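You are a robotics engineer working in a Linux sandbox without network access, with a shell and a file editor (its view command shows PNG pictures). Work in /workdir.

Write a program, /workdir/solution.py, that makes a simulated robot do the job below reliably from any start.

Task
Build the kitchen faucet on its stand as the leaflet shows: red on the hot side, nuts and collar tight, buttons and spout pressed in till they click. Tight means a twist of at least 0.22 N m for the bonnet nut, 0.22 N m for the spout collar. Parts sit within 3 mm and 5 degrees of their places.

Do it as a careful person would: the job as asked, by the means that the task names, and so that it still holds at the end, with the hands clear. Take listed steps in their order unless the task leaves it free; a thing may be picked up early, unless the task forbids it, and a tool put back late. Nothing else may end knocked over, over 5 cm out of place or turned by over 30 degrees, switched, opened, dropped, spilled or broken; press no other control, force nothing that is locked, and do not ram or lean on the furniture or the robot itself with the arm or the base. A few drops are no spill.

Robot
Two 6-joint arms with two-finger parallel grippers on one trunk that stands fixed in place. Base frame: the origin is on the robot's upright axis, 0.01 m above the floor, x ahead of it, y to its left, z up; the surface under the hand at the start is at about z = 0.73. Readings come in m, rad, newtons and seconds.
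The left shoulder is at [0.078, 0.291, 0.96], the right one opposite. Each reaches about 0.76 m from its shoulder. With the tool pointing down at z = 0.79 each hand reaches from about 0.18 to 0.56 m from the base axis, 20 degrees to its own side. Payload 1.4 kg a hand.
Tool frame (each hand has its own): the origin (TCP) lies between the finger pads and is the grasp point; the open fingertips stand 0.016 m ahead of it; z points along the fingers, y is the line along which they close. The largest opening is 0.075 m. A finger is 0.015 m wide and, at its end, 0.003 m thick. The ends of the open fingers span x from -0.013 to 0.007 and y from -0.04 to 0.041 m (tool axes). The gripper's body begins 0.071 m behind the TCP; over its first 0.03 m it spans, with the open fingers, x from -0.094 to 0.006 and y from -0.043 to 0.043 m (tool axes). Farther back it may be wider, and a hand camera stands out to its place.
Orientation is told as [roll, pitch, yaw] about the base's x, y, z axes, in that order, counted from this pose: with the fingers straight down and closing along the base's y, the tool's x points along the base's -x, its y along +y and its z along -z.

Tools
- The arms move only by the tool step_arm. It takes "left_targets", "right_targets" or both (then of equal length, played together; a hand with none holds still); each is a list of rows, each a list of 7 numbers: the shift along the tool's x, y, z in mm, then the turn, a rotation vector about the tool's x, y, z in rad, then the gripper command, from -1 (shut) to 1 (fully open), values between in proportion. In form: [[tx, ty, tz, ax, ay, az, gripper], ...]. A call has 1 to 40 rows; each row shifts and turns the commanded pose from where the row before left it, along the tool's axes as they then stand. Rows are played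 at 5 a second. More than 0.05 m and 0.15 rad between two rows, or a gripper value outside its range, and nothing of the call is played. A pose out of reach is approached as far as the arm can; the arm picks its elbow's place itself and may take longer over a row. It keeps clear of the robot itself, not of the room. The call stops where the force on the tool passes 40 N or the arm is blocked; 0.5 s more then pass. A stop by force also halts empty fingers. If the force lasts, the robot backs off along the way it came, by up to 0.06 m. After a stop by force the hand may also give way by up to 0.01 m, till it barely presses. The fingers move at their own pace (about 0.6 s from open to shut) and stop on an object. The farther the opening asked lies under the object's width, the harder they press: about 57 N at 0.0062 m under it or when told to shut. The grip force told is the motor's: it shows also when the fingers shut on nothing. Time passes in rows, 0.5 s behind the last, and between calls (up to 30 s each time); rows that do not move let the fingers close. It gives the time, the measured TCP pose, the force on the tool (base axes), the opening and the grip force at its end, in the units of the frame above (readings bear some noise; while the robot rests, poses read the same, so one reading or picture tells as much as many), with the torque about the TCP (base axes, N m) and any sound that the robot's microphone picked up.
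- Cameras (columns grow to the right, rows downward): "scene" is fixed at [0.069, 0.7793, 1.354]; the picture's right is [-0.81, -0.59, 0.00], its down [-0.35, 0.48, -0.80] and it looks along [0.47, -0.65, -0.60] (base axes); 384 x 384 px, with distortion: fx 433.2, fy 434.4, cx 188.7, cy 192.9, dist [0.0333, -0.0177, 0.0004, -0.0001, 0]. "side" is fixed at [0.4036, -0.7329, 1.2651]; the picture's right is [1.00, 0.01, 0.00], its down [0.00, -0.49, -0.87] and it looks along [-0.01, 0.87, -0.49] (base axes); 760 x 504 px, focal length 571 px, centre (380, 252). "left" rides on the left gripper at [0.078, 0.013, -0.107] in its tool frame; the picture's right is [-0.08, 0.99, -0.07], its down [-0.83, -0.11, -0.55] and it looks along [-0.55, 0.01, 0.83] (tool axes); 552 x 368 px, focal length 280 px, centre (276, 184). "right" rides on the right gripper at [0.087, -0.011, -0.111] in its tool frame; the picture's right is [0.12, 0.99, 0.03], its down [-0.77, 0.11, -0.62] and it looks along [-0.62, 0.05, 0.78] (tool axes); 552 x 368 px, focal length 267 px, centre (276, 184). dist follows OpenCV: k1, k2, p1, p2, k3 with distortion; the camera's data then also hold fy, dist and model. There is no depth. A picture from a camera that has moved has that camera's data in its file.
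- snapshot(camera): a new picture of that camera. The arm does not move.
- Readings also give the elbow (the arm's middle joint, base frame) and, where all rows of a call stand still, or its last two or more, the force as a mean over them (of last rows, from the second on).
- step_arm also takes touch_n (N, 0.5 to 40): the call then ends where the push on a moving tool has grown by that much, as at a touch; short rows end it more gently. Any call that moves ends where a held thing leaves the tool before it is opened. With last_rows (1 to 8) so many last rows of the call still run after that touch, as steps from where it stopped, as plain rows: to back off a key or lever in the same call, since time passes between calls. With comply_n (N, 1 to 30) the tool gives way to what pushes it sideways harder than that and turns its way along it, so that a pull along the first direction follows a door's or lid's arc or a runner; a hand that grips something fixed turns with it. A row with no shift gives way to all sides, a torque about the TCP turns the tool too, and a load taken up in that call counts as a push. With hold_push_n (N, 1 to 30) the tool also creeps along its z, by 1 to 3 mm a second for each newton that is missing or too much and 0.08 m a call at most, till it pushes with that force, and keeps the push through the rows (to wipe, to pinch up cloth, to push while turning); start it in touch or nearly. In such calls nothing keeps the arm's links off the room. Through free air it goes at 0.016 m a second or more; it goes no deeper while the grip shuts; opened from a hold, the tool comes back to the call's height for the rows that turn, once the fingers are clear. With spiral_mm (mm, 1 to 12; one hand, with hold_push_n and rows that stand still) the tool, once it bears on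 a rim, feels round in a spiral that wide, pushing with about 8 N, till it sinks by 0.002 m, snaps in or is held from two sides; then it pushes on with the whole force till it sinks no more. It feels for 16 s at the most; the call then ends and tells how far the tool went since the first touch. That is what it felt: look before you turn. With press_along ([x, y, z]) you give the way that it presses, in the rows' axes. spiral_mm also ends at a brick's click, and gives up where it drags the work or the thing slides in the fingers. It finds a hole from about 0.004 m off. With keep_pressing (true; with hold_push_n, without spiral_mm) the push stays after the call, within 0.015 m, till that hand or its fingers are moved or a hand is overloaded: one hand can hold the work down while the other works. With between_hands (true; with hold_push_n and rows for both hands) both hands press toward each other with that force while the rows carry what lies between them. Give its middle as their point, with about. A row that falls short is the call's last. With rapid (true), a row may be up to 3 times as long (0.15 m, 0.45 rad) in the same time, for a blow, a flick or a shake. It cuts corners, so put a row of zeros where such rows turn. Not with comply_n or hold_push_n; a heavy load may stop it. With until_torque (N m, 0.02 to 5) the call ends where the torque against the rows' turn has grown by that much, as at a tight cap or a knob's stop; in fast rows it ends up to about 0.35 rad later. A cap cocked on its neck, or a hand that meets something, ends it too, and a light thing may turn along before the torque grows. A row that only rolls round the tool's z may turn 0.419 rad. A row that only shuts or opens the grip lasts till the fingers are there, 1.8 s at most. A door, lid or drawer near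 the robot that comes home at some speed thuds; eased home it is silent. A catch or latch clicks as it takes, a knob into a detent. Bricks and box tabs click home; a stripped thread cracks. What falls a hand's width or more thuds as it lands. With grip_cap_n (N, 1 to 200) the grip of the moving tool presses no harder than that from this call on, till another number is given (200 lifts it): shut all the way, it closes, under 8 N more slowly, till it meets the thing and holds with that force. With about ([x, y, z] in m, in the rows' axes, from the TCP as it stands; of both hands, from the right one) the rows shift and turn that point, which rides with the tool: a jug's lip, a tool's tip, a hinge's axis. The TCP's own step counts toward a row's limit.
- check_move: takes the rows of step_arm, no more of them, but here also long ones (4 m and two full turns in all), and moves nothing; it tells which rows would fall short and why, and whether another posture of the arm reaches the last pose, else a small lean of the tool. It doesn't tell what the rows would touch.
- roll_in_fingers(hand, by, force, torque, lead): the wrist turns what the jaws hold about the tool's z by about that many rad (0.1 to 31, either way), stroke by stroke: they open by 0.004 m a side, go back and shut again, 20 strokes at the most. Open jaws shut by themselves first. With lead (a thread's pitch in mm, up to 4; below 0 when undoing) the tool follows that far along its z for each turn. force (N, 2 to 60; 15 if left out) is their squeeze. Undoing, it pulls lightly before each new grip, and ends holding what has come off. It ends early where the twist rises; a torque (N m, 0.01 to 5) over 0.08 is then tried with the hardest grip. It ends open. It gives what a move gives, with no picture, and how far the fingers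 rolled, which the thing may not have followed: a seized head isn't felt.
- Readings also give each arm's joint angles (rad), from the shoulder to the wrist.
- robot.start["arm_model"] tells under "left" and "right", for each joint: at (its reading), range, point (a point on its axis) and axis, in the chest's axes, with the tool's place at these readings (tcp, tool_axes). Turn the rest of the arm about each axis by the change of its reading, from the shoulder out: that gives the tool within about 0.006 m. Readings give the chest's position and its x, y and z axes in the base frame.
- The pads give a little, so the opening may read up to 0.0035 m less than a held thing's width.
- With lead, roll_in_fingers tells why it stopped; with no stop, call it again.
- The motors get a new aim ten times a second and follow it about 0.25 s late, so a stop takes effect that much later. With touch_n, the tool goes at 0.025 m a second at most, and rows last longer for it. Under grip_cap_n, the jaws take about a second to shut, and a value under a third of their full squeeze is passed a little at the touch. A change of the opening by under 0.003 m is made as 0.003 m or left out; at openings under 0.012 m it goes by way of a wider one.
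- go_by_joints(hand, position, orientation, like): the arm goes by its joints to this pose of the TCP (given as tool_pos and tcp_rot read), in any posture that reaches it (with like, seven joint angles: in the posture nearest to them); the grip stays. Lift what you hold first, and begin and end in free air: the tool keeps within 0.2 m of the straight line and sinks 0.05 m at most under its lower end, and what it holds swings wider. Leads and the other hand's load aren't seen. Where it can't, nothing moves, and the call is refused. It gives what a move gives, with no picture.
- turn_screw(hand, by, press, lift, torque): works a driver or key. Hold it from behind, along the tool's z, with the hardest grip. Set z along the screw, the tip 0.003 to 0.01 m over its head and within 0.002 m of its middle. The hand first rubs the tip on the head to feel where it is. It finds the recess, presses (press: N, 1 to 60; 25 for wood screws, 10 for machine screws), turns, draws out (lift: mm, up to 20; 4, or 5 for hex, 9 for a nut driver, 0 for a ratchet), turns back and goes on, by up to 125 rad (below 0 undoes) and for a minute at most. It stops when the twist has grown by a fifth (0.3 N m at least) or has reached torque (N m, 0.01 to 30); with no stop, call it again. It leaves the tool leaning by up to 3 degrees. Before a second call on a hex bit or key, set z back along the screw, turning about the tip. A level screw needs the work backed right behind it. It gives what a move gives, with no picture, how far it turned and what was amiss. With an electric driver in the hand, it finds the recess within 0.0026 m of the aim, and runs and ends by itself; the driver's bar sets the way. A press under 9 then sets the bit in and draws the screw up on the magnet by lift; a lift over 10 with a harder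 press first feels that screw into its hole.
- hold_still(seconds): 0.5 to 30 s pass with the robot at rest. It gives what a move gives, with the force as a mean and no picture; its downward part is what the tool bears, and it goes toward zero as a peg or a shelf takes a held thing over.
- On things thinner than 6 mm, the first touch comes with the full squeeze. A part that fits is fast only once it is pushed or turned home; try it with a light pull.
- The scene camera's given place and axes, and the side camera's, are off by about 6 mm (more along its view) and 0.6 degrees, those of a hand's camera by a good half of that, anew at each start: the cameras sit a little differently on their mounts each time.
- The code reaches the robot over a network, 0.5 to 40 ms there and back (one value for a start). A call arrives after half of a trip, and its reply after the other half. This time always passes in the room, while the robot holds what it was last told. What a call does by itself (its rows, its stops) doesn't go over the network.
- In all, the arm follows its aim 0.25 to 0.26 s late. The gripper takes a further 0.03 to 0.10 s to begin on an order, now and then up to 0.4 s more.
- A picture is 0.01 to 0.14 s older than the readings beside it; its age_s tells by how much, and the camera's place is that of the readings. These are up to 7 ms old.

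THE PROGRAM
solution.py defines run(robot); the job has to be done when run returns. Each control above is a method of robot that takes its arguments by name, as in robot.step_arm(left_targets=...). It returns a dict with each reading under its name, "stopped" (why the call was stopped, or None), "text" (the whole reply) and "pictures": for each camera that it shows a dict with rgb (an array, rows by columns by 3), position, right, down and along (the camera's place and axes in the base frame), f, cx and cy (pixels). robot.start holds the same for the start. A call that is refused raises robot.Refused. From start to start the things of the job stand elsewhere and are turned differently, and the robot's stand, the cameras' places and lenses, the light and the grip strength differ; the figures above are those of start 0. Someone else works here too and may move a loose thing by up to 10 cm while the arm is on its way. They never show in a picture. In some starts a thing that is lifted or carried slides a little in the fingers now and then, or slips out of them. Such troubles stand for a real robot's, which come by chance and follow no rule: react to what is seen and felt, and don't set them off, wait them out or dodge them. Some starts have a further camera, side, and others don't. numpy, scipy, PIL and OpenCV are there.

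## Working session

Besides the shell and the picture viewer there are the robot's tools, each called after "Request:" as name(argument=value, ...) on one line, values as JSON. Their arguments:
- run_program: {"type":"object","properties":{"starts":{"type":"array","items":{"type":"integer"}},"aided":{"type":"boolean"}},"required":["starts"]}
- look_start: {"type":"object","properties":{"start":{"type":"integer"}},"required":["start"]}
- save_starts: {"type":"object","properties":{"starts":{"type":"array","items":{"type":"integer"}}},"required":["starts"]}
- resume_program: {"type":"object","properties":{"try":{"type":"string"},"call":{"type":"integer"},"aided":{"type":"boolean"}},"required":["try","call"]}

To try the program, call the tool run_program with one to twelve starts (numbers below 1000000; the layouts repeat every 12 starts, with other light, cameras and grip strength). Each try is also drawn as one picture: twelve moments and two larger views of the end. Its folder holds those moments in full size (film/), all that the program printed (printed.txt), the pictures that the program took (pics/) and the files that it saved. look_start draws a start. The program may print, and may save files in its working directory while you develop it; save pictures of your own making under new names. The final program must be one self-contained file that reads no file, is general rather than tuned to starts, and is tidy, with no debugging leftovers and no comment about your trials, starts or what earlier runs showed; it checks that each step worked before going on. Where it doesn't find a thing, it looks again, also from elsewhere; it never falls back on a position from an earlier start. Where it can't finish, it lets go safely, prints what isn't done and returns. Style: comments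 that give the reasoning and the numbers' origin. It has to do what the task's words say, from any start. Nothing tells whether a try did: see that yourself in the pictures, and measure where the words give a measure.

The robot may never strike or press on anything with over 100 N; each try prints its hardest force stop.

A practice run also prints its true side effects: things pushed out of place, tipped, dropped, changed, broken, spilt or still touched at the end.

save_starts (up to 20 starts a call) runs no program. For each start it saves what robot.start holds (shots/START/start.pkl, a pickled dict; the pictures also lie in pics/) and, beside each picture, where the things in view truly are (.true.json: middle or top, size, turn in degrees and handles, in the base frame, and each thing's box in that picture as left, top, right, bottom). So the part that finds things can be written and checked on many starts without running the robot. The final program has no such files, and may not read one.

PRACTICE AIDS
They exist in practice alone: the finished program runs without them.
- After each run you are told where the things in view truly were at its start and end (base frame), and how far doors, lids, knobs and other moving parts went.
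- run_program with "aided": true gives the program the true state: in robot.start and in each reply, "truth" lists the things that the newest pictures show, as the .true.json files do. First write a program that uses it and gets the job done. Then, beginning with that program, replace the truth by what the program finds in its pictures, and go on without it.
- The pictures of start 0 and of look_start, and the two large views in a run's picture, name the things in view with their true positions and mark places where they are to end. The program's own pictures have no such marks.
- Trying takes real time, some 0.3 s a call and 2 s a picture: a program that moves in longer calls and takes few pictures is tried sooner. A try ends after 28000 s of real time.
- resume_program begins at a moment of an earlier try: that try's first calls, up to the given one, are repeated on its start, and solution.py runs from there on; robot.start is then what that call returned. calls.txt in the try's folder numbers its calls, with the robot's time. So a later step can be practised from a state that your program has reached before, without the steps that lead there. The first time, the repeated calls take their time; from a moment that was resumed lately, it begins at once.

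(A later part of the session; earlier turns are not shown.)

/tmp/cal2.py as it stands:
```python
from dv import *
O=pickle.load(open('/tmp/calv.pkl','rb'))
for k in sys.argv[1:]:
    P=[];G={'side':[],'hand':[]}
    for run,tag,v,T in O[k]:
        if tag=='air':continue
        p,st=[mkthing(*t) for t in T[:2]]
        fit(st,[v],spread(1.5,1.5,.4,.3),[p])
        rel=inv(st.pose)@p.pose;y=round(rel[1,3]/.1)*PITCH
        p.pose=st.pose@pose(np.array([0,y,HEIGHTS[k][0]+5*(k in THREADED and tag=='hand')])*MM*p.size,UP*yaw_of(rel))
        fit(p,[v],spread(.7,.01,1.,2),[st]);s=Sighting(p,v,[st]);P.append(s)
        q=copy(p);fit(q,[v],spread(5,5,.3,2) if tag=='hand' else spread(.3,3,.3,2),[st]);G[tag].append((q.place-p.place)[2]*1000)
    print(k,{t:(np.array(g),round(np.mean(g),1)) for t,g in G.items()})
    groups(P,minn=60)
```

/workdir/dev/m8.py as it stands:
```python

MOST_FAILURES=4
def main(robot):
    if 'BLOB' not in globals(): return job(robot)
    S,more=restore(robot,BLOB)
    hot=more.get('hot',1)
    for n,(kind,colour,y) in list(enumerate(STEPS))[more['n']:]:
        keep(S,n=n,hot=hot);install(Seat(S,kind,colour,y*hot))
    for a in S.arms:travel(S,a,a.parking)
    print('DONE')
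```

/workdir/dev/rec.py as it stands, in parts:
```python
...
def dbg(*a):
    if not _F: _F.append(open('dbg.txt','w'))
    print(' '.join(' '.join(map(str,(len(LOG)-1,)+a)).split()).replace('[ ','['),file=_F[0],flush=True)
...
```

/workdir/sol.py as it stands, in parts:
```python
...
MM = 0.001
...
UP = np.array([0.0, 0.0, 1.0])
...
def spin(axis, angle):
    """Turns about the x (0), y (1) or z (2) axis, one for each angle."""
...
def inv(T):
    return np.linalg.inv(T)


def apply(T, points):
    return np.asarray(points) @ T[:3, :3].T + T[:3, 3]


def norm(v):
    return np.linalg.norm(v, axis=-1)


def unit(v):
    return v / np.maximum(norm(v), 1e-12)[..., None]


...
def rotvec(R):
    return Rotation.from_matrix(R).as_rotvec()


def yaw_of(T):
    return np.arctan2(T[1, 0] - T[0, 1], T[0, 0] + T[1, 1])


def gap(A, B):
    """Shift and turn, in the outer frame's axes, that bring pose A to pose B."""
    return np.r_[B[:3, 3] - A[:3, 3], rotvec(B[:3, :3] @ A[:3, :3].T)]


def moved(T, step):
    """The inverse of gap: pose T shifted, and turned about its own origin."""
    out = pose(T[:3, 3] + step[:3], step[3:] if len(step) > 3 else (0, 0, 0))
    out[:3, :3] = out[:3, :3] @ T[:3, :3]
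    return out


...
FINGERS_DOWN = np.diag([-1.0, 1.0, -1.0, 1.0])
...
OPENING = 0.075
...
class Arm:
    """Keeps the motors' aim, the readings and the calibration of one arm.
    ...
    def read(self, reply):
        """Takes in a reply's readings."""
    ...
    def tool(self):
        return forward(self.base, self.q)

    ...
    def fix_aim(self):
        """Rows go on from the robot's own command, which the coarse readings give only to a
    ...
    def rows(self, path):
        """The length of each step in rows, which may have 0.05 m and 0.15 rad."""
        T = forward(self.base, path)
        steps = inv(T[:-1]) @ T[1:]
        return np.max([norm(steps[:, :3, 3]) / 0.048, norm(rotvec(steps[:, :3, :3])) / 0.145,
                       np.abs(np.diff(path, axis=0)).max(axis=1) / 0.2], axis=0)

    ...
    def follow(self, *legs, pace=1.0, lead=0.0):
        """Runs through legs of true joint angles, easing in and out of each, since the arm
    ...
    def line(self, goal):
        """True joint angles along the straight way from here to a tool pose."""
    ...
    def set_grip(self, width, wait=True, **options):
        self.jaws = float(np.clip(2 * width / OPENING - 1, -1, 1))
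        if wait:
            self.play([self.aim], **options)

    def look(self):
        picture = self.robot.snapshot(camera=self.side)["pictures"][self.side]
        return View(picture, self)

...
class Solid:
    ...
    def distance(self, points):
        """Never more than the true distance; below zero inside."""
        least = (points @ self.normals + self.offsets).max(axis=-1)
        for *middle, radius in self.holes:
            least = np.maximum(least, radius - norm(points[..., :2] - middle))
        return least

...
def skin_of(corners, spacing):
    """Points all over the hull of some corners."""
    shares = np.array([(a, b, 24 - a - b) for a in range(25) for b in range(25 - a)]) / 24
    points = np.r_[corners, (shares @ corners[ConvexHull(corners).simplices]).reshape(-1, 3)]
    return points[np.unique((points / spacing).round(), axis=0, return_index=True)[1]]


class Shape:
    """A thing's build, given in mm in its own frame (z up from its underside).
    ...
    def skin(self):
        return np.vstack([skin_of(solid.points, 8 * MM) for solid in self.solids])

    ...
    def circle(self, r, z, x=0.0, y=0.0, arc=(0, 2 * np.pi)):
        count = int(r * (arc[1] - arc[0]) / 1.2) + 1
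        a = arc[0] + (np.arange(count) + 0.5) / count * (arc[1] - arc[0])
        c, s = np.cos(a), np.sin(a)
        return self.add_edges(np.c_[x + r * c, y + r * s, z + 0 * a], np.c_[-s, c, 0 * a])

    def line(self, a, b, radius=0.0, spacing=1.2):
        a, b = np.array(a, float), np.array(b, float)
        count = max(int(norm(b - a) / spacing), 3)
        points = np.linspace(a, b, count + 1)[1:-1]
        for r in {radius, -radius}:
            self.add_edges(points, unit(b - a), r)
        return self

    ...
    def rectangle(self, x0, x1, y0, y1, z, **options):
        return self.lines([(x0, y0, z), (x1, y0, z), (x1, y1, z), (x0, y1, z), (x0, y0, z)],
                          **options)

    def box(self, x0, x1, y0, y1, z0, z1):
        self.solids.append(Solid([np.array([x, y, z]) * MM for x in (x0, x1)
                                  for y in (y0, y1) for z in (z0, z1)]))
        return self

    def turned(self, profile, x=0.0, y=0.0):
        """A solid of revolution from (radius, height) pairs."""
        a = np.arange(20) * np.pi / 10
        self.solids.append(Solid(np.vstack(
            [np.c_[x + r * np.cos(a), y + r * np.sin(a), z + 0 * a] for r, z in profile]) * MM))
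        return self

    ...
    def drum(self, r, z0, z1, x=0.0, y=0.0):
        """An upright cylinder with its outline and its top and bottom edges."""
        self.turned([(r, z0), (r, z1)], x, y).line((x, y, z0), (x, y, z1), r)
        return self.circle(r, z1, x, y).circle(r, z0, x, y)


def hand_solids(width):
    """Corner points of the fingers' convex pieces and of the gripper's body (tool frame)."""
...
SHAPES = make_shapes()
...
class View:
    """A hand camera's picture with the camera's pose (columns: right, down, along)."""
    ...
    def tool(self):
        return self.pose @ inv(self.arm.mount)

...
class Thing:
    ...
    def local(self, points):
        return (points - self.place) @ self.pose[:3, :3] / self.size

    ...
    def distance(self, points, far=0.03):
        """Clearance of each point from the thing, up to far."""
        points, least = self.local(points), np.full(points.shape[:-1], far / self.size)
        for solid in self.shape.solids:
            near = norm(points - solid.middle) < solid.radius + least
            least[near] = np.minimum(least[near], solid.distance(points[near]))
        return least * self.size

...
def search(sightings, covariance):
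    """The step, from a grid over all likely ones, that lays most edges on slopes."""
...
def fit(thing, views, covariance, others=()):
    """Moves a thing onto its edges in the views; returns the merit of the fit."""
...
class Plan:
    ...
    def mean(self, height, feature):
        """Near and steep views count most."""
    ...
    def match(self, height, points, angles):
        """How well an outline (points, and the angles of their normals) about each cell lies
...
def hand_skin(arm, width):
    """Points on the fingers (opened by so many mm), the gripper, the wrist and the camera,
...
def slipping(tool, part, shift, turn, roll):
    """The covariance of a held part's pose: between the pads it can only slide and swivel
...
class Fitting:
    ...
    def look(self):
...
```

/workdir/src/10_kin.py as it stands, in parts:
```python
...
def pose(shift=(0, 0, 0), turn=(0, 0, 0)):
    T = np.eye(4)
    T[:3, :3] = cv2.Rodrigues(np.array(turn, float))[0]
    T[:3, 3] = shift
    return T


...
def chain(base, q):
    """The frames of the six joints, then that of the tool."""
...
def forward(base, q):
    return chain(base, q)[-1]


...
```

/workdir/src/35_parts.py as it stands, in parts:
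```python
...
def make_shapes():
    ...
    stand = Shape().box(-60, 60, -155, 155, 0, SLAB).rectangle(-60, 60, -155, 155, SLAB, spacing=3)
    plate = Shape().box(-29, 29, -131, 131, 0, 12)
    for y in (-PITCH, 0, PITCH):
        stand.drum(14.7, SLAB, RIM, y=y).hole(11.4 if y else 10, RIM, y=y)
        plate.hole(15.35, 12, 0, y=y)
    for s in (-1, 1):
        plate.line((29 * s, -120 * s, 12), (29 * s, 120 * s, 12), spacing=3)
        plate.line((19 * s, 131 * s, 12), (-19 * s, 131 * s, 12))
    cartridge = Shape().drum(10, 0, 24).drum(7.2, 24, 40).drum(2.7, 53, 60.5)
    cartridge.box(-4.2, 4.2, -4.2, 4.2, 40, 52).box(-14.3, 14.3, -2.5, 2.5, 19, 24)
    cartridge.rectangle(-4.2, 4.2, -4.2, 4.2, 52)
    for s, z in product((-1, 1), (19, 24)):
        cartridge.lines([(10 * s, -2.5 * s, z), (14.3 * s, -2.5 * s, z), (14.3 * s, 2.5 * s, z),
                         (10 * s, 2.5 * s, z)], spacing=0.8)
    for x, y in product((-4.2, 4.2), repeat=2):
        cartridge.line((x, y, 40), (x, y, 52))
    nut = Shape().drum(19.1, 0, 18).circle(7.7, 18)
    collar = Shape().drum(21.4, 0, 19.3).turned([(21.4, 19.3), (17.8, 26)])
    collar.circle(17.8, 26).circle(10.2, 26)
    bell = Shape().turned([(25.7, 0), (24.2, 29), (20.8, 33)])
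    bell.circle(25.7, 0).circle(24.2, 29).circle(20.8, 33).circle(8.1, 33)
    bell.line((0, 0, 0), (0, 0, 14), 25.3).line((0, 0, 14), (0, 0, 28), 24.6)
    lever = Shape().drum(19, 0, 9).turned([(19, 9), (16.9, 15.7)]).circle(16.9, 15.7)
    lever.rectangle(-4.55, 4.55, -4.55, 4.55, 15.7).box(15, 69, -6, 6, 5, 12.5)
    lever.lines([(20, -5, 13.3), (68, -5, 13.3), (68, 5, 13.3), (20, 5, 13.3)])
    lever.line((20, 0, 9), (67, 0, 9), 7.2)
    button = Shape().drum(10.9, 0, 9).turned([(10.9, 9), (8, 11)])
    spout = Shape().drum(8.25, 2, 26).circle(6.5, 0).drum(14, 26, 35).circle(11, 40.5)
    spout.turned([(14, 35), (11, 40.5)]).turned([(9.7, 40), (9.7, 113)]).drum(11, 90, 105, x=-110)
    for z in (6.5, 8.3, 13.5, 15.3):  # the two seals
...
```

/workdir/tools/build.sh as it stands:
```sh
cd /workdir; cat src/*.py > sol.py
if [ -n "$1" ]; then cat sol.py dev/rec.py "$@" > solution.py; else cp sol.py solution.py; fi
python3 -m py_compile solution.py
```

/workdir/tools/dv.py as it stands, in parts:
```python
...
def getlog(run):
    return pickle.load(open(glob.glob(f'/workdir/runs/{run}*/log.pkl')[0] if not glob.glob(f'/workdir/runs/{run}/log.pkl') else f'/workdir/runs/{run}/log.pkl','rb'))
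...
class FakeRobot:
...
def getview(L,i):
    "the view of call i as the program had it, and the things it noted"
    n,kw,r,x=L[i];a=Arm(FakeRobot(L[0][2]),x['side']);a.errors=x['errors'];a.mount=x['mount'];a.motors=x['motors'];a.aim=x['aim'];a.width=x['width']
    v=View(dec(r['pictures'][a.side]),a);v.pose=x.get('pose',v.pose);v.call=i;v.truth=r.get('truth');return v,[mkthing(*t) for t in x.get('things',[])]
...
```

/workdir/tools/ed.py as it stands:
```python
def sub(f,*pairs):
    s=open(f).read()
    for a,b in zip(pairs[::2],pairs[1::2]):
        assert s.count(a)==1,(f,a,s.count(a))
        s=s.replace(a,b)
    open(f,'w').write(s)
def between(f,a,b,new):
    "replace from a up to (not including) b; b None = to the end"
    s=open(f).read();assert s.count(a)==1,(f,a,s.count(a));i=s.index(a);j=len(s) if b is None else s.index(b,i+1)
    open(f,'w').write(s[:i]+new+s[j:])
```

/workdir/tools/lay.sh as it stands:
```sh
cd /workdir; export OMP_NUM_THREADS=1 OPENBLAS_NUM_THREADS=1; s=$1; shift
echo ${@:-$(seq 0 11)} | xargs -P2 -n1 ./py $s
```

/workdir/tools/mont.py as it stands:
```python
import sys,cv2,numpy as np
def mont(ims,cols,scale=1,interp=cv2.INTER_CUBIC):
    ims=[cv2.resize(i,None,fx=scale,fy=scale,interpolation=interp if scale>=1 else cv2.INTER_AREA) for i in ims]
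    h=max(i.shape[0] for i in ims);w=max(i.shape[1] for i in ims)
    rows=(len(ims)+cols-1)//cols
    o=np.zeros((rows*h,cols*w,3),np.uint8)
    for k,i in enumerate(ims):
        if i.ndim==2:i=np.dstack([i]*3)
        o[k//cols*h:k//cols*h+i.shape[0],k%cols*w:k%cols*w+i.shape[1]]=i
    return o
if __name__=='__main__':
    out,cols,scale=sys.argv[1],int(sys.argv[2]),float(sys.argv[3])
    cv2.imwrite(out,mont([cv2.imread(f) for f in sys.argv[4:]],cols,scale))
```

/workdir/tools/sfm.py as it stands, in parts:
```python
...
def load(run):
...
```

View /workdir/v/a.png

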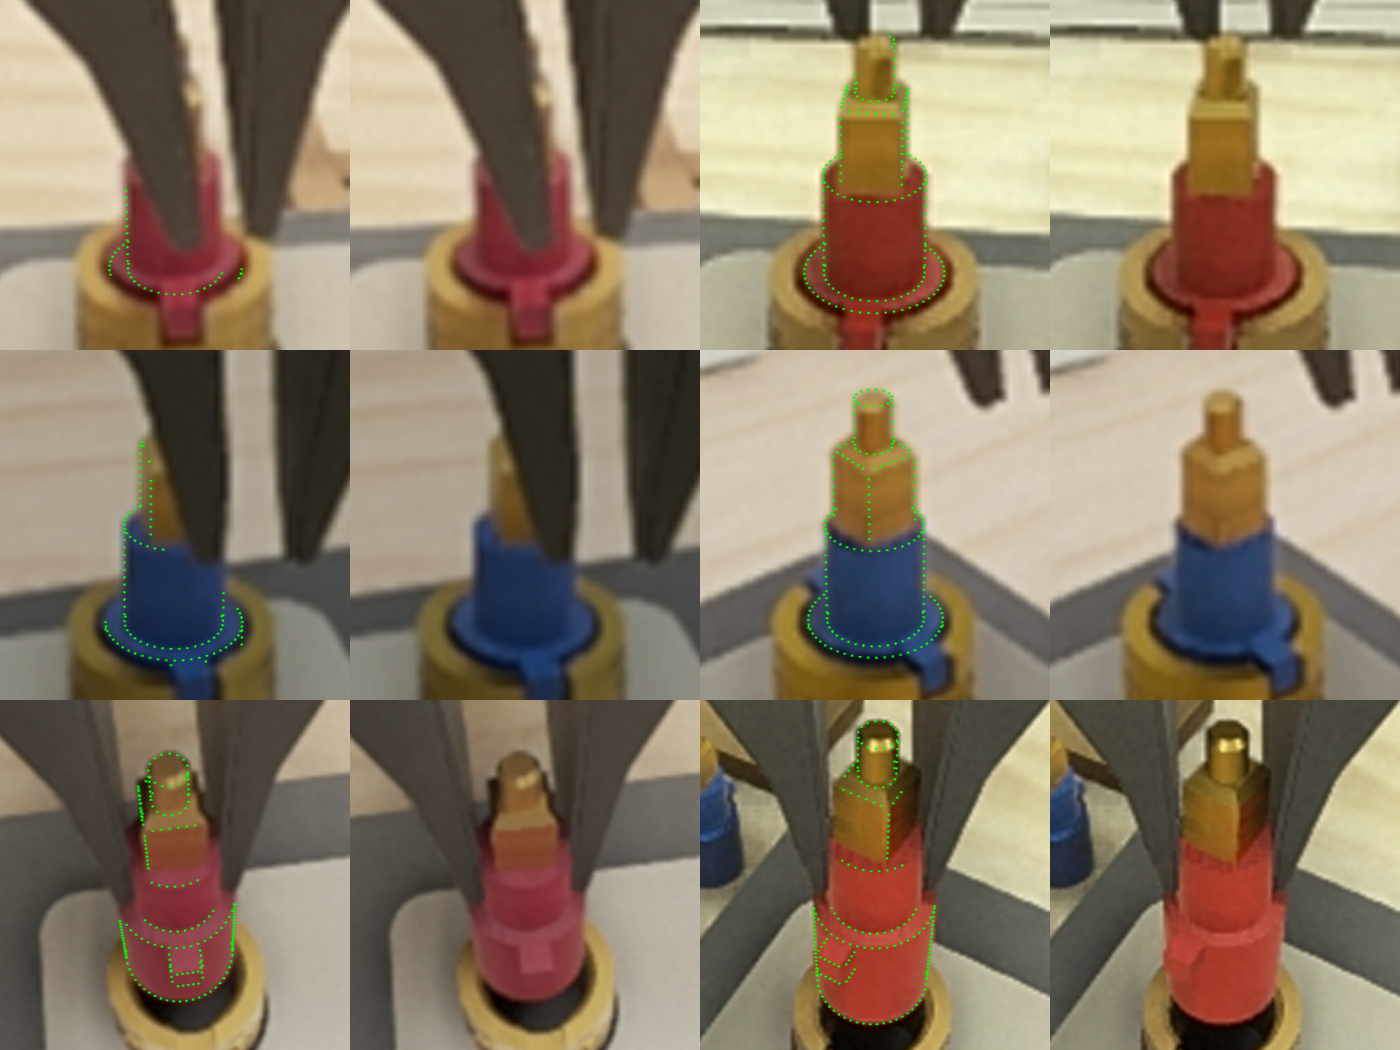

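```bash
cd /workdir; cat > /tmp/e.py <<'E'
from ed import *
sub('src/35_parts.py','drum(7.2, 24, 40).drum(2.7, 53, 60.5)','drum(7.2, 24, 40).drum(2.8, 53.6, 60.2)','cartridge.rectangle(-4.2, 4.2, -4.2, 4.2, 52)','cartridge.rectangle(-4.2, 4.2, -4.2, 4.2, 40).rectangle(-4.2, 4.2, -4.2, 4.2, 51.8)',
'nut = Shape().drum(19.1, 0, 18).circle(7.7, 18)','nut = Shape().drum(19.25, 0, 18.2).circle(8, 18.2)',
'''drum(21.4, 0, 19.3).turned([(21.4, 19.3), (17.8, 26)])
    collar.circle(17.8, 26).circle(10.2, 26)''','''drum(21.7, 0, 19.6).turned([(21.7, 19.6), (17.9, 26)])
    collar.circle(17.9, 26).circle(10.4, 26)''',
'''(25.7, 0), (24.2, 29), (20.8, 33)])
    bell.circle(25.7, 0).circle(24.2, 29).circle(20.8, 33).circle(8.1, 33)
    bell.line((0, 0, 0), (0, 0, 14), 25.3).line((0, 0, 14), (0, 0, 28), 24.6)''','''(25.9, 0), (24.4, 29), (20.95, 33.1)])
    bell.circle(25.9, 0).circle(24.4, 29).circle(20.95, 33.1).circle(8.45, 33.1)
    bell.line((0, 0, 0), (0, 0, 14), 25.5).line((0, 0, 14), (0, 0, 28), 24.9)''')
E
PYTHONPATH=tools python3 /tmp/e.py; tools/build.sh dev/m8.py; ./py /tmp/cal2.py cartridge bell nut collar plate lever | cut -c1-330; ./py - <<'E'
from dv import *
R=[]
for f in sorted(glob.glob('shots/*/start.pkl'))[:40]:
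    st=pickle.load(open(f,'rb'))
    for s in('left','right'):
        a=Arm(FakeRobot(st),s);v=View(st['pictures'][s],a);t=apply(inv(a.mount),[0,0,.016]);R.append(np.r_[np.degrees(np.arctan(t[:2]/t[2])),v.f])
print(np.percentile(R,[0,10,50,90,100],axis=0).T)
E
```

```text
cartridge {'side': (array([ 2.6, -0.5,  0. ,  0.2,  0.1, -0.1,  0. ,  0.1,  0.1,  2.3,  0.1,  0.1,  0. ,  0. ,  0.1,  2.3, -0. ,  0.1]), np.float64(0.4)), 'hand': (array([ 1.4,  0.5,  0.8, -0.6,  0.6,  0.2,  0.2, -0.5,  0.9, -0.6, -1. ,  0.6, -0.1,  1.1, -0.7, -0.1,  0. , -0.2]), np.float64(0.1))}
  cartridge g0 c=(0.0,0.0,12.0) sil 10.0 n=107 m=0.48 out -0.0 up -0.0
  cartridge g2 c=(0.0,-0.0,24.0) r=10.0 n=825 m=0.57 out +0.1 up +0.3
  cartridge g4 c=(0.0,0.0,32.0) sil -7.2 n=210 m=0.79 out -0.0 up -0.0
  cartridge g5 c=(0.0,0.0,32.0) sil 7.2 n=170 m=0.75 out -0.1 up -0.0
  cartridge g6 c=(-0.0,-0.0,40.0) r=7.2 n=555 m=0.40 out -0.0 up -0.2
  cartridge g7 c=(-0.0,-0.0,24.0) r=7.2 n=623 m=0.69 out +0.1 up +0.4
  cartridge g8 c=(0.0,0.0,56.9) sil 2.8 n=93 m=0.61 out -0.1 up -0.0
  cartridge g9 c=(0.0,0.0,56.9) sil -2.8 n=109 m=0.56 out -0.2 up -0.0
  cartridge g10 c=(0.0,-0.0,60.2) r=2.8 n=371 m=0.42 out +0.1 up -0.0
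  cartridge g11 c=(0.0,-0.0,53.6) r=2.8 n=265 m=0.38 out +0.3 up +0.2
  cartridge g12 c=(-0.0,-4.2,40.0) line n=121 m=0.50 out +0.3 up +0.4
  cartridge g13 c=(4.2,-0.0,40.0) line n=65 m=0.68 out +0.1 up -0.3
  cartridge g14 c=(0.0,4.2,40.0) line n=82 m=0.60 out +0.3 up -0.5
  cartridge g15 c=(-4.2,0.0,40.0) line n=117 m=0.65 out -0.1 up -0.6
  cartridge g16 c=(-0.0,-4.2,51.8) line n=98 m=0.48 out +0.1 up -0.1
  cartridge g17 c=(4.2,-0.0,51.8) line n=95 m=0.52 out +0.1 up +0.0
  cartridge g18 c=(0.0,4.2,51.8) line n=128 m=0.57 out +0.1 up +0.2
  cartridge g19 c=(-4.2,0.0,51.8) line n=136 m=0.58 out +0.3 up +0.3
  cartridge g32 c=(-4.2,-4.2,46.0) line n=157 m=0.63 out +0.0 up +0.0
  cartridge g33 c=(-4.2,4.2,46.0) line n=139 m=0.55 out +0.0 up -0.0
  cartridge g34 c=(4.2,-4.2,46.0) line n=146 m=0.51 out +0.0 up +0.0
  cartridge g35 c=(4.2,4.2,46.0) line n=158 m=0.66 out +0.0 up -0.0
bell {'side': (array([ 0.2,  0. ,  0.1, -0.2,  0.1,  0.1,  0.3]), np.float64(0.1)), 'hand': (array([0.7, 1.8, 0.3, 1.1, 0.5, 0.9, 1. ]), np.float64(0.9))}
  bell g1 c=(-0.0,0.0,29.0) r=24.4 n=1090 m=0.63 out +0.2 up +0.1
  bell g2 c=(-0.0,0.0,33.1) r=20.9 n=1303 m=0.63 out -0.0 up +0.1
  bell g3 c=(-0.0,0.0,33.1) r=8.4 n=303 m=0.91 out +0.1 up +0.2
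  bell g4 c=(0.0,0.0,7.0) sil 25.5 n=137 m=0.63 out +0.2 up -0.0
  bell g5 c=(0.0,0.0,7.0) sil -25.5 n=136 m=0.57 out +0.4 up +0.0
  bell g6 c=(0.0,0.0,21.0) sil 24.9 n=93 m=0.57 out +0.1 up -0.0
  bell g7 c=(0.0,0.0,21.0) sil -24.9 n=73 m=0.48 out +0.1 up -0.0
nut {'side': (array([-0.2,  0.2,  0.1, -0.1,  0. ,  0.2,  0. , -0.1,  0.2,  0. ,  0. ]), np.float64(0.0)), 'hand': (array([ 0.4,  1.5,  0.5,  1.7,  1.9,  2.1,  1.3,  1. ,  1.4,  0.4, -1.2]), np.float64(1.0))}
  nut g0 c=(0.0,0.0,9.1) sil 19.2 n=170 m=0.62 out -0.1 up +0.0
  nut g1 c=(0.0,0.0,9.1) sil -19.2 n=154 m=0.76 out -0.1 up -0.0
  nut g2 c=(-0.0,0.0,18.2) r=19.2 n=1475 m=0.67 out +0.1 up +0.1
  nut g3 c=(-0.0,0.0,0.0) r=19.2 n=1068 m=0.73 out +0.0 up -0.1
  nut g4 c=(-0.0,0.0,18.2) r=8.0 n=282 m=0.87 out +0.1 up +0.3
collar {'side': (array([0.3, 0.3, 0.2, 0.1, 0.5, 0.4]), np.float64(0.3)), 'hand': (array([ 0.6,  1.1,  1. ,  1.1, -0.1,  0.1]), np.float64(0.6))}
  collar g0 c=(0.0,0.0,9.8) sil -21.7 n=111 m=0.77 out +0.1 up +0.0
  collar g1 c=(0.0,0.0,9.8) sil 21.7 n=129 m=0.57 out +0.0 up -0.0
  collar g2 c=(-0.0,0.0,19.6) r=21.7 n=685 m=0.66 out +0.4 up +0.4
  collar g3 c=(-0.0,0.0,0.0) r=21.7 n=337 m=0.59 out +0.1 up -0.2
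  collar g4 c=(-0.0,0.0,26.0) r=17.9 n=1063 m=0.67 out +0.1 up +0.1
  collar g5 c=(0.0,-0.0,26.0) r=10.4 n=648 m=0.66 out +0.1 up +0.1
plate {'side': (array([ 0.1,  0.6,  0.5, -0.1, -0. ,  0.7,  0.9]), np.float64(0.4)), 'hand': (array([0.8, 2.4, 1.1, 0.3, 1.1, 1. , 0.9]), np.float64(1.1))}
  plate g0 c=(0.0,-101.6,12.0) r=15.3 n=125 m=0.61 out +0.2 up +0.3
  plate g2 c=(0.0,-0.0,12.0) r=15.3 n=347 m=0.67 out +0.1 up +0.4
  plate g4 c=(0.0,101.6,12.0) r=15.3 n=317 m=0.73 out +0.0 up +0.1
  plate g6 c=(-29.0,0.0,12.0) line n=638 m=0.78 out +0.1 up +0.0
  plate g7 c=(0.0,-131.0,12.0) line n=95 m=0.82 out +0.1 up +0.4
  plate g8 c=(29.0,-0.0,12.0) line n=807 m=0.87 out +0.1 up +0.1
  plate g9 c=(-0.0,131.0,12.0) line n=109 m=0.74 out +1.8 up -0.8
lever {'side': (array([0.5, 0.1, 0.4, 0.2, 0.1, 0.2]), np.float64(0.3)), 'hand': (array([-0.3,  2.1, -0.7,  0.2,  0.9, -0.5]), np.float64(0.3))}
  lever g2 c=(-0.0,0.0,9.0) r=19.0 n=430 m=0.24 out +0.1 up +0.2
  lever g3 c=(-0.0,0.0,0.0) r=19.0 n=104 m=0.65 out +0.2 up +0.0
  lever g4 c=(0.0,0.0,15.7) r=16.9 n=920 m=0.61 out +0.1 up +0.1
  lever g6 c=(4.5,-0.0,15.7) line n=66 m=0.63 out +0.1 up +0.3
  lever g9 c=(44.0,-5.0,13.3) line n=432 m=0.62 out -0.1 up +0.1
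  lever g10 c=(68.0,-0.0,13.3) line n=72 m=0.31 out -0.3 up -0.7
  lever g11 c=(44.0,5.0,13.3) line n=441 m=0.73 out -0.0 up -0.0
  lever g12 c=(43.5,0.0,9.0) sil -7.2 n=432 m=0.56 out -0.2 up -0.5
  lever g13 c=(43.5,0.0,9.0) sil 7.2 n=416 m=0.61 out -0.0 up +0.1
[[ -5.6  -3.5   0.2   3.5   5.8]
 [ -9.1  -7.8  -3.7   0.2   1.5]
 [253.2 258.1 283.6 311.6 316.3]]
```

```bash
cd /workdir; cat > /tmp/a.py <<'E'
from dv import *
import re
from collections import defaultdict
sol.dbg=lambda*a:0
run='031_start'+sys.argv[1]
L=getlog(run);D=open(f'runs/{run}/dbg.txt').read().split('\n')
T0=[t for e in L[:66] for t in e[2].get('truth') or []]
table=np.median([t['foot_top_z'][0] for t in T0 if t['name'].split()[-1] in('nut','bell','lever','collar','button')]);size=np.median([t['size'][0]/.2615 for t in T0 if 'plate' in t['name']])
seqs=[]
for l in D:
    m=re.match(r"(\d+) (held|look|SIDE|TROUBLE) ",l)
    if m:
        if m[2]=='held':seqs.append([int(m[1])]);on=True
        elif m[2]!='look':on=False
        elif on:seqs[-1].append(int(m[1]))
for s in seqs:
    if len(s)<4:continue
    V=[getview(L,i) for i in s[:7]];k=V[0][1][0].kind;res=[]
    if k in('spout',):continue
    def err(v,P,st):
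        c=[t for t in v.truth if t['name'].endswith(k)];t=min(c,key=lambda t:norm(t['centre']-P[:3,3]))
        mid=SHAPES[k].skin[:,2].max()/2
        return st.local(apply(P,np.array([.0255*(k=='lever'),0,mid])*size))[2]*1000-(t['centre'][2]-table)/size*1000
    res.append(np.mean([err(v,T[0].pose,T[1]) for v,T in V[3:]]))
    for gain in (0,.5,1):
        v,T=V[0];p=copy(T[0]);fit(p,[v],slipping(v.tool,p,1.2,.7,5));hold=inv(v.tool)@p.pose;E=[]
        for v,T in V[1:]:
            p.pose=v.tool@hold;fit(p,[v],slipping(v.tool,p,.7,.4,1.5),[T[1]]);hold=moved(hold,gain*gap(hold,inv(v.tool)@p.pose));E.append(err(v,p.pose,T[1]))
        res.append(np.mean(E[2:]))
    print(k,*np.round(res,1))
E
tools/lay.sh /tmp/a.py 26 28 32 33 35 > /tmp/o.txt; python3 - <<'E'
import numpy as np,collections
R=collections.defaultdict(list)
for l in open('/tmp/o.txt'):
    a=l.split();R[a[0]].append(list(map(float,a[1:])))
for k,v in R.items():v=np.array(v);print(k,len(v),v.mean(0).round(1),v.std(0).round(1))
print(np.array(R['cartridge']).T)
E
```

```text
plate 5 [2.9 2.9 2.9 2.9] [0.9 0.9 0.9 0.9]
cartridge 12 [-1.  -0.7 -0.2  0.2] [2. 2. 2. 2.]
nut 9 [2. 1. 1. 1.] [1.3 1.3 1.3 1.3]
collar 4 [1.8 1.  1.  1. ] [0.4 0.3 0.3 0.3]
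bell 9 [2.6 1.8 1.8 1.8] [0.8 0.8 0.8 0.8]
lever 5 [-0.3 -0.3 -0.3 -0.3] [1.3 1.3 1.3 1.2]
button 4 [0.  0.4 0.5 0.6] [0.6 0.8 0.8 0.7]
[[-0.4 -0.4  0.1 -1.3 -1.7  1.6 -4.4 -2.9  2.1  1.4 -3.5 -2.7]
 [-0.3 -0.8  0.7 -1.2 -1.7  2.  -4.4 -2.2  2.6  1.8 -3.  -1.7]
 [ 0.7 -0.   1.  -1.2 -1.2  2.5 -3.6 -1.8  3.1  2.  -2.5 -1.3]
 [ 1.3  0.6  1.2 -1.3 -0.8  2.9 -3.1 -1.4  3.5  2.1 -1.8 -0.9]]
```

```bash
cd /workdir; sed -i 's/for gain in (0,.5,1):/for s0,s1,gain in ((3,.7,0),(6,.7,0),(3,1.5,.5),(3,3,.4)):/; s/p,1.2,.7,5)/p,s0,.7,5)/; s/p,.7,.4,1.5)/p,s1,.4,1.5)/' /tmp/a.py; tools/lay.sh /tmp/a.py 26 28 32 33 35 > /tmp/o.txt; cat > /tmp/st.py <<'E'
import numpy as np,collections
R=collections.defaultdict(list)
for l in open('/tmp/o.txt'):
    a=l.split();R[a[0]].append(list(map(float,a[1:])))
for k,v in R.items():v=np.array(v);print(k,len(v),v.mean(0).round(1),v.std(0).round(1))
print(np.array(R['cartridge']).T)
E
python3 /tmp/st.py
```

```text
plate 5 [2.9 2.9 2.9 2.9 2.9] [0.9 0.9 0.9 0.9 0.9]
cartridge 12 [-1.  -0.5 -0.4  0.6  0.9] [2.  2.1 2.1 1.9 1.9]
nut 9 [2. 1. 1. 1. 1.] [1.3 1.2 1.2 1.3 1.3]
collar 4 [1.8 1.  1.  1.  1. ] [0.4 0.3 0.3 0.3 0.3]
bell 9 [2.6 1.8 1.8 1.8 1.8] [0.8 0.8 0.8 0.8 0.8]
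lever 5 [-0.3 -0.3 -0.3 -0.3 -0.3] [1.3 1.3 1.3 1.2 1.2]
button 4 [0.  0.5 0.6 0.7 0.8] [0.6 0.9 0.9 0.8 0.8]
[[-0.4 -0.4 -1.7  1.6  0.1 -1.3  1.4 -3.5 -2.7 -4.4 -2.9  2.1]
 [-0.1 -1.1 -1.7  2.6  1.  -1.2  1.9 -2.8 -1.3 -4.3 -1.6  2.7]
 [ 0.1 -1.2 -1.7  2.9  1.1 -1.2  2.  -2.8 -1.2 -4.3 -1.4  2.7]
 [ 1.9  1.  -0.6  3.7  1.6 -1.1  2.2 -1.2 -0.8 -2.2 -0.9  3.7]
 [ 2.3  1.4 -0.4  4.2  1.7 -1.   2.3 -0.9 -0.8 -1.5 -0.7  3.9]]
```

```bash
cd /workdir; grep -l "robot's body" runs/*/dbg.txt; grep -h "out of reach\|blocked" runs/0[23]*/dbg.txt | sed 's/[0-9.]\+//g' | cut -c1-200 | sort | uniq -c | sort -rn | head; cat > /tmp/a.py <<'E'
from dv import *
import re
for f in sorted(glob.glob('runs/03*/dbg.txt')):
    ls=[l for l in open(f) if "robot's body" in l]
    if not ls:continue
    run=f.split('/')[1];L=getlog(run)
    for l in ls:
        i=int(l.split()[0]);x=L[i][3]
        if 'side' not in x:continue
        j=max(k for k in range(i) if L[k][0]=='snapshot' and L[k][3].get('side')==x['side']);v,_=getview(L,j);a=v.arm
        m=re.search(r'row (\d+)',l);q=x['aims'][min(int(m[1])-1,len(x['aims'])-1)];w=L[i][2][a.side+'_width']
        T=forward(pose(a.foot),q);sk=hand_skin(a,round(w/MM));P=apply(T,sk)
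        R=Shape().box(-150,153,-448,448,827,923).turned([(62,900),(62,1050)],*a.foot[:2]/MM)
        print(run,i,x['by'],np.degrees(q).round(),T[:3,3]*1000,round(w*1000),[(round(s.distance(P).min()*1000),(sk[s.distance(P).argmin()]*1000).round()) for s in R.solids],re.search(r'short by [\d.]+|blocked',l)[0],'wrist',chain(pose(a.foot),q)[3][:3,3]*1000,chain(pose(a.foot),q)[4][:3,3]*1000)
E
./py /tmp/a.py; sed -n 75,125p src/10_kin.py
```

```text
runs/010_start0/dbg.txt
runs/010_start7/dbg.txt
runs/014_start0/dbg.txt
runs/015_start0/dbg.txt
runs/018_start0/dbg.txt
runs/030_start5/dbg.txt
runs/030_start9/dbg.txt
runs/031_start26/dbg.txt
      6  >> step_arm ["left hand out of reach, approached as far as the arm can: row  (row : the arm would meet the robot's body; short by  m and  rad)"]
      1  TROUBLE stopped in row  (left hand): the arm was blocked (arm near the robot's body); the commanded pose is now the measured one
      1  >> step_arm ['left hand out of reach, approached as far as the arm can: row  (row : joint  at its end ( is at the shoulder); short by  m and  rad)']
      1  >> step_arm ["stopped in row  (left hand): the arm was blocked (arm near the robot's body); the commanded pose is now the measured one"]
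030_start5 90 follow [ 12.   2.  59. -55.   9. -69.] [199.6 398.  810. ] 60 [(5, array([  7., -54., -52.])), (56, array([  7., -54., -52.]))] blocked wrist [ 254.3  340.6 1038.2] [246.1 338.9 964.7]
030_start5 90 follow [ 12.   2.  59. -55.   9. -69.] [199.6 398.  810. ] 60 [(5, array([  7., -54., -52.])), (56, array([  7., -54., -52.]))] blocked wrist [ 254.3  340.6 1038.2] [246.1 338.9 964.7]
030_start5 124 follow [ -5.  10.  64. -83. -12. -36.] [253.2 275.5 756. ] 57 [(11, array([  96.,   -5., -115.])), (58, array([  96.,   -5., -115.]))] short by 0.012 wrist [ 251.2  284.1 1000.6] [262.7 283.2 927.5]
030_start9 117 nudge [ -7.  12.  63. -88.  -3. -25.] [275.  281.6 755.5] 56 [(21, array([  95.,    2., -109.])), (61, array([  95.,    2., -109.]))] short by 0.004 wrist [256.4 275.6 999.3] [273.6 273.5 927.4]
031_start26 264 follow [-37.   5.  62. -73.  -6. -39.] [218.1 195.9 776.9] 56 [(11, array([  7., -52., -52.])), (64, array([  96.,   -6., -105.]))] short by 0.004 wrist [ 216.9  182.6 1021.4] [223.5 177.7 947.9]
031_start26 269 follow [-36.  -2.  58. -62.  -6. -39.] [216.9 198.3 809.5] 56 [(11, array([  7., -52., -52.])), (64, array([  93.,   -6., -104.]))] short by 0.009 wrist [ 218.9  183.8 1054. ] [224.8 179.5 980.3]
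031_start26 274 follow [-37.  -1.  58. -64.  -6. -39.] [219.3 192.6 806.1] 56 [(13, array([  7., -52., -52.])), (65, array([  96.,   -6., -105.]))] short by 0.007 wrist [ 219.   181.6 1050.8] [225.8 176.5 977.3]
031_start26 279 follow [-36.  -1.  58. -64.  -6. -38.] [220.4 194.1 805.8] 56 [(13, array([  7., -52., -52.])), (65, array([  96.,   -6., -105.]))] short by 0.009 wrist [ 219.6  182.2 1050.4] [226.4 177.2 976.9]
def chain(base, q):
    """The frames of the six joints, then that of the tool."""
    T, frames = base, []
    for i in range(6):
        T = T @ spin(JOINT_AXES[i], q[..., i])
        frames.append(T)
        T = T @ pose(LINKS[i])
    return frames + [T @ FINGERS_DOWN]


def forward(base, q):
    return chain(base, q)[-1]


def jacobian(base, q, point=None):
    """Shift of a point on the hand (the TCP if left out) and turn, per turn of each joint."""
    frames = chain(base, q)
    point = frames[-1][:3, 3] if point is None else point
    axes = np.array([F[:3, a] for F, a in zip(frames, JOINT_AXES)])
    levers = point - np.array([F[:3, 3] for F in frames[:6]])
    return np.vstack([np.cross(axes, levers).T, axes.T])


def bend_of(q):
    """How far the elbow is from straight."""
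    return q[..., 2] + np.arctan2(LINKS[2, 0], LINKS[2, 2])


def inverse(base, T):
    """Joint angles (elbow up) for tool poses; NaN where the arm is too short.

    The last two axes meet in a point that lies in the arm's upright plane, which gives a
    closed form."""
    T = inv(base) @ T
    M = (T @ FINGERS_DOWN)[..., :3, :3]
    wrist = T[..., :3, 3] - M @ LINKS[5]
    q1 = np.arctan2(wrist[..., 1], wrist[..., 0])
    N = spin(2, -q1)[..., :3, :3] @ M
    pitch = np.arctan2(N[..., 0, 2], N[..., 2, 2])
    q5 = -np.arcsin(np.clip(N[..., 1, 2], -1, 1))
    q6 = np.arctan2(N[..., 1, 0], N[..., 1, 1])
    out = np.hypot(wrist[..., 0], wrist[..., 1]) - LINKS[0, 0] - LINKS[3, 2] * np.sin(pitch)
    up = wrist[..., 2] - LINKS[3, 2] * np.cos(pitch)
    upper, fore = norm(LINKS[1]), norm(LINKS[2])
    with np.errstate(invalid="ignore"):
        bend = np.arccos((out ** 2 + up ** 2 - upper ** 2 - fore ** 2) / (2 * upper * fore))
    q2 = np.arctan2(out, up) - np.arctan2(fore * np.sin(bend), upper + fore * np.cos(bend))
    q3 = bend - np.arctan2(LINKS[2, 0], LINKS[2, 2])
    return np.stack([q1, q2, q3, pitch - q2 - q3, q5, q6], axis=-1)
```

```bash
cd /workdir; cat > dev/m10.py <<'E'

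def main(robot):
    rng=np.random.default_rng(1);out=[]
    for side,s in(('left',1),('right',-1)):
        a=Arm(robot,side);a.fix_aim();a.look()
        a.follow(np.linspace(a.q,a.parking,12)[1:]) if side=='right' else None
        if side=='left':
            b=Arm(robot,'right');b.fix_aim();b.follow(np.linspace(b.q,b.parking,12)[1:])
        else: break
        for k in range(240):
            if k==160:a.set_grip(0.02)
            here=forward(pose(a.foot),a.aim)
            if k%4==3: y0=rng.uniform(0,.2);A=np.array([y0,.66,0]);B=np.array([y0,.42,0])
            else: y0=rng.uniform(.05,.55);A=np.array([.37,y0,0]);B=np.array([.13,y0,0])
            z=rng.choice([.75,.78,.82]);bear=np.arctan2(*((A+2*B)/3-a.foot)[[1,0]])
            R=spin(2,bear+rng.uniform(-1.7,1.7))@spin(1,-rng.uniform(-.35,.4))@FINGERS_DOWN
            T=np.array([here,pose([.36,.3,.95])@FINGERS_DOWN,pose([.33,.55,.95] if k%4==3 else A+UP*.9,UP*bear*.5)@FINGERS_DOWN,pose(A+UP*z)@R]+[pose(A+(B-A)*t+UP*z)@R for t in np.linspace(0,1,13)[1:]])
            st=inv(T[:-1])@T[1:];rows=np.c_[st[:,:3,3]/MM,rotvec(st[:,:3,:3]),[a.jaws]*len(st)]
            try:r=robot._r.check_move(left_targets=rows.tolist());out.append((T,a.jaws,r['text']))
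            except robot.Refused as e:out.append((T,a.jaws,'REF '+str(e)))
        pickle.dump((out,a.mount,a.foot),open('checks.pkl','wb'))
E
tools/build.sh dev/m10.py
```

```text
(no output)
```

Request:
run_program(starts=[2,26], aided=true)

```text
start 2: the program ran to its end; ended at 21 s after 248 calls; force stops 0; side effects: none; picture: runs/032_start2/film.png
truly, at the start (base frame, m): deck plate middle [0.565, 0.183, 0.757], turned -97.0 degrees; hot cartridge middle [0.387, 0.553, 0.768], turned 133.0 degrees; trim bell middle [0.497, -0.162, 0.755], turned -3.0 degrees; faucet lever middle [0.333, 0.168, 0.747], turned -34.0 degrees; cold cartridge middle [0.475, 0.51, 0.768], turned -83.0 degrees; trim bell middle [0.464, -0.018, 0.755], turned -14.0 degrees; faucet lever middle [0.723, -0.144, 0.747], turned -44.0 degrees; bonnet nut middle [0.227, 0.193, 0.748], turned 27.0 degrees; hot button middle [0.5, 0.36, 0.745], turned 147.0 degrees; bonnet nut middle [0.405, 0.403, 0.748], turned -30.0 degrees; cold button middle [0.581, 0.462, 0.745], turned -129.0 degrees; spout collar middle [0.304, 0.454, 0.752], turned 69.0 degrees; gooseneck spout middle [0.594, -0.168, 0.826], turned -175.0 degrees
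truly, at the end (base frame, m): deck plate middle [0.565, 0.183, 0.757], turned -97.0 degrees; hot cartridge middle [0.387, 0.553, 0.768], turned 133.0 degrees; trim bell middle [0.497, -0.162, 0.755], turned -3.0 degrees; faucet lever middle [0.333, 0.168, 0.747], turned -34.0 degrees; cold cartridge middle [0.475, 0.51, 0.768], turned -83.0 degrees; trim bell middle [0.464, -0.018, 0.755], turned -14.0 degrees; faucet lever middle [0.723, -0.144, 0.747], turned -44.0 degrees; bonnet nut middle [0.227, 0.193, 0.748], turned 27.0 degrees; hot button middle [0.5, 0.36, 0.745], turned 147.0 degrees; bonnet nut middle [0.405, 0.403, 0.748], turned -30.0 degrees; cold button middle [0.581, 0.462, 0.745], turned -129.0 degrees; spout collar middle [0.304, 0.454, 0.752], turned 69.0 degrees; gooseneck spout middle [0.594, -0.168, 0.826], turned -175.0 degrees

start 26: the program ran to its end; ended at 12 s after 248 calls; force stops 0; side effects: none; picture: runs/032_start26/film.png
truly, at the start (base frame, m): deck plate middle [0.565, 0.183, 0.757], turned -97.0 degrees; hot cartridge middle [0.387, 0.553, 0.768], turned 133.0 degrees; trim bell middle [0.497, -0.162, 0.755], turned -3.0 degrees; faucet lever middle [0.333, 0.168, 0.747], turned -34.0 degrees; cold cartridge middle [0.475, 0.51, 0.768], turned -83.0 degrees; trim bell middle [0.464, -0.018, 0.755], turned -14.0 degrees; faucet lever middle [0.723, -0.144, 0.747], turned -44.0 degrees; bonnet nut middle [0.227, 0.193, 0.748], turned 27.0 degrees; hot button middle [0.5, 0.36, 0.745], turned 147.0 degrees; bonnet nut middle [0.405, 0.403, 0.748], turned -30.0 degrees; cold button middle [0.581, 0.462, 0.745], turned -129.0 degrees; spout collar middle [0.304, 0.454, 0.752], turned 69.0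 degrees; gooseneck spout middle [0.594, -0.168, 0.826], turned -175.0 degrees
truly, at the end (base frame, m): deck plate middle [0.565, 0.183, 0.757], turned -97.0 degrees; hot cartridge middle [0.387, 0.553, 0.768], turned 133.0 degrees; trim bell middle [0.497, -0.162, 0.755], turned -3.0 degrees; faucet lever middle [0.333, 0.168, 0.747], turned -34.0 degrees; cold cartridge middle [0.475, 0.51, 0.768], turned -83.0 degrees; trim bell middle [0.464, -0.018, 0.755], turned -14.0 degrees; faucet lever middle [0.723, -0.144, 0.747], turned -44.0 degrees; bonnet nut middle [0.227, 0.193, 0.748], turned 27.0 degrees; hot button middle [0.5, 0.36, 0.745], turned 147.0 degrees; bonnet nut middle [0.405, 0.403, 0.748], turned -30.0 degrees; cold button middle [0.581, 0.462, 0.745], turned -129.0 degrees; spout collar middle [0.304, 0.454, 0.752], turned 69.0 degrees; gooseneck spout middle [0.594, -0.168, 0.826], turned -175.0 degrees
```

```bash
cd /workdir; tail -2 runs/032_start2/dbg.txt | cut -c1-300; ./py - <<'E'
from dv import *
o,m,f=pickle.load(open('runs/032_start2/checks.pkl','rb'))
for e in o[:3]:print(e[2][:600]);print()
E
```

```text
8 real s 37
left hand would fall short: row 11, 12, 13, 14, 15 (row 11: the arm would meet the robot's body; short by 0.016 m and 0.0 rad; no clear posture reaches the last pose from here)

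left hand would fall short: row 11, 12, 13, 14, 15 (row 11: the arm would meet the robot's body; short by 0.006 m and 0.0 rad; no clear posture reaches the last pose from here)

left hand would fall short: row 10, 11, 12, 13, 14, 15 (row 10: the arm would meet the robot's body; short by 0.02 m and 0.0 rad; no clear posture reaches the last pose from here)
```

```bash
cd /workdir; cat > /tmp/a.py <<'E'
from dv import *
import re
R=[]
for run in('032_start2','032_start26'):
    o,m,f=pickle.load(open(f'runs/{run}/checks.pkl','rb'))
    for T,j,t in o:
        g=re.search(r"\(row (\d+): the arm would meet the robot's body; short by ([\d.]+) m and ([\d.]+)",t)
        if not g or int(g[1])<4 or float(g[3])>.005:continue
        k=int(g[1]);P=T[k].copy();P[:3,3]-=unit(T[k,:3,3]-T[k-1,:3,3])*float(g[2]);R.append((P,(j+1)*OPENING/2,m,f,abs(T[k,1,3]-T[k-1,1,3])>.001))
pickle.dump(R,open('/tmp/lim.pkl','wb'));print(len(R))
def box(P,x=.135,y=.43,z0=.845,z1=.905):
    d=np.c_[P[:,0]-x,abs(P[:,1])-y,np.maximum(z0-P[:,2],P[:,2]-z1)];return norm(np.maximum(d,0))+np.minimum(d.max(1),0)
rows=[]
for P,w,m,f,side in R:
    H=hand_solids(w);parts=[apply(P,skin_of(np.vstack([H[4]]),.005)),apply(P,skin_of(H[5],.005)),apply(P,skin_of(H[6],.005)),apply(P,skin_of(H[7],.005)),apply(P,np.linspace([-.044,0,-.1],[-.044,0,-.2],20)),apply(P,m[:3,3][None])]
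    rows.append([side,w*1000]+[box(p).min()*1000 for p in parts]+list(parts[-1][0]*1000)+[norm(parts[-1][0,:2]-f[:2])*1000,np.degrees(yaw_of(P@FINGERS_DOWN))]+list(P[:3,3]*1000))
rows=np.array(rows).round().astype(int);np.save('/tmp/rows.npy',rows)
hand=rows[:,2:6].min(1);cam=rows[:,7]
for s in(0,1):
  for w in(75,20):
    k=(rows[:,0]==s)&(rows[:,1]==w);c=cam-12<hand
    print(s,w,'cam',np.percentile(cam[k&c],[0,10,50,90,100]),(k&c).sum(),'hand',np.percentile(hand[k&~c],[0,10,50,90,100]) if (k&~c).any() else '',(k&~c).sum())
k=(cam>46)&(hand>38);print(rows[k][:25])
E
./py /tmp/a.py
```

```text
408
0 75 cam [-23.  -16.   19.5  53.1  59. ] 110 hand [-7.  13.1 26.  44.  50. ] 92
0 20 cam [-25.    0.   20.5  43.8  58. ] 42 hand [-9.  0. 22. 31. 38.] 50
1 75 cam [-28.   -9.1   8.5  32.1  35. ] 40 hand [-8.  -3.3  4.  19.  34. ] 38
1 20 cam [-18.  -16.5   1.   30.   37. ] 16 hand [-11.   -6.4  -1.   20.3  23. ] 20
[[   0   75   42  130   49   96  102  139  274  278  863  215 -105  250  202  750]
 [   0   75  135   52   60   50  116   52  187   92  851  244   57  254  190  780]
 [   0   75  139   61   63   57  120   54  189  191  840  169   58  248  278  750]
 [   0   75   47  134   49   99   95  109  244  177  868  222  -95  235  105  750]
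 [   0   75  122  150  108  135  139   55  184  245  820  135  -17  297  207  750]
 [   0   75  134   44   50   40   98   94  229  341  850  174   93  228  437  750]
 [   0   75   59  133   50  102   97  150  285  140  877  276 -111  262   89  750]
 [   0   75  144  145  125  140  144   55  184  307  820  124   -1  304  302  750]
 [   0   75  125   46   47   41  105   48  183  267  850  128   65  228  353  750]
 [   0   75   82   39   54   43  124   48  151  297  951   91   27  194  315  820]
 [   0   75  144  139  127  136  162   51  185   65  836  266    3  294   66  750]
 [   0   75   45  124   52   92  114   62  197  416  879  179  -63  216  370  750]
 [   0   75  137   62   64   58  124   50  185  114  847  224   54  246  193  750]
 [   0   75  137   51   51   47   93  107  242  310  874  182   98  237  371  750]
 [   0   75   45  134   50   98   98   84  219  297  841  159  -81  231  194  750]
 [   0   75   44  130   48   96  102  141  276  303  865  216 -106  252  230  750]
 [   0   75   46  125   45   91  101   54  189  308  843  129  -65  229  213  750]
 [   0   75  111  148  102  130  144   51  183  301  828  123  -23  287  254  750]
 [   0   75  146  143  124  138  146   54  184  411  822  166    3  302  414  750]
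 [   0   20  111   77   60   74  119   49  184  154  848  192   57  241  234  750]
 [   0   20  122   89   67   85  120   58  190  143  829  204   55  258  234  750]
 [   0   75   42  129   48   95  101  138  273  275  863  214 -105  249  202  750]
 [   0   75  134   51   59   49  115   52  187   95  852  241   57  253  190  780]
 [   0   75  138   60   62   56  119   54  189  195  842  167   58  247  278  750]
 [   0   75   47  134   49   99   95  110  245  173  868  224  -95  235  105  750]]
```

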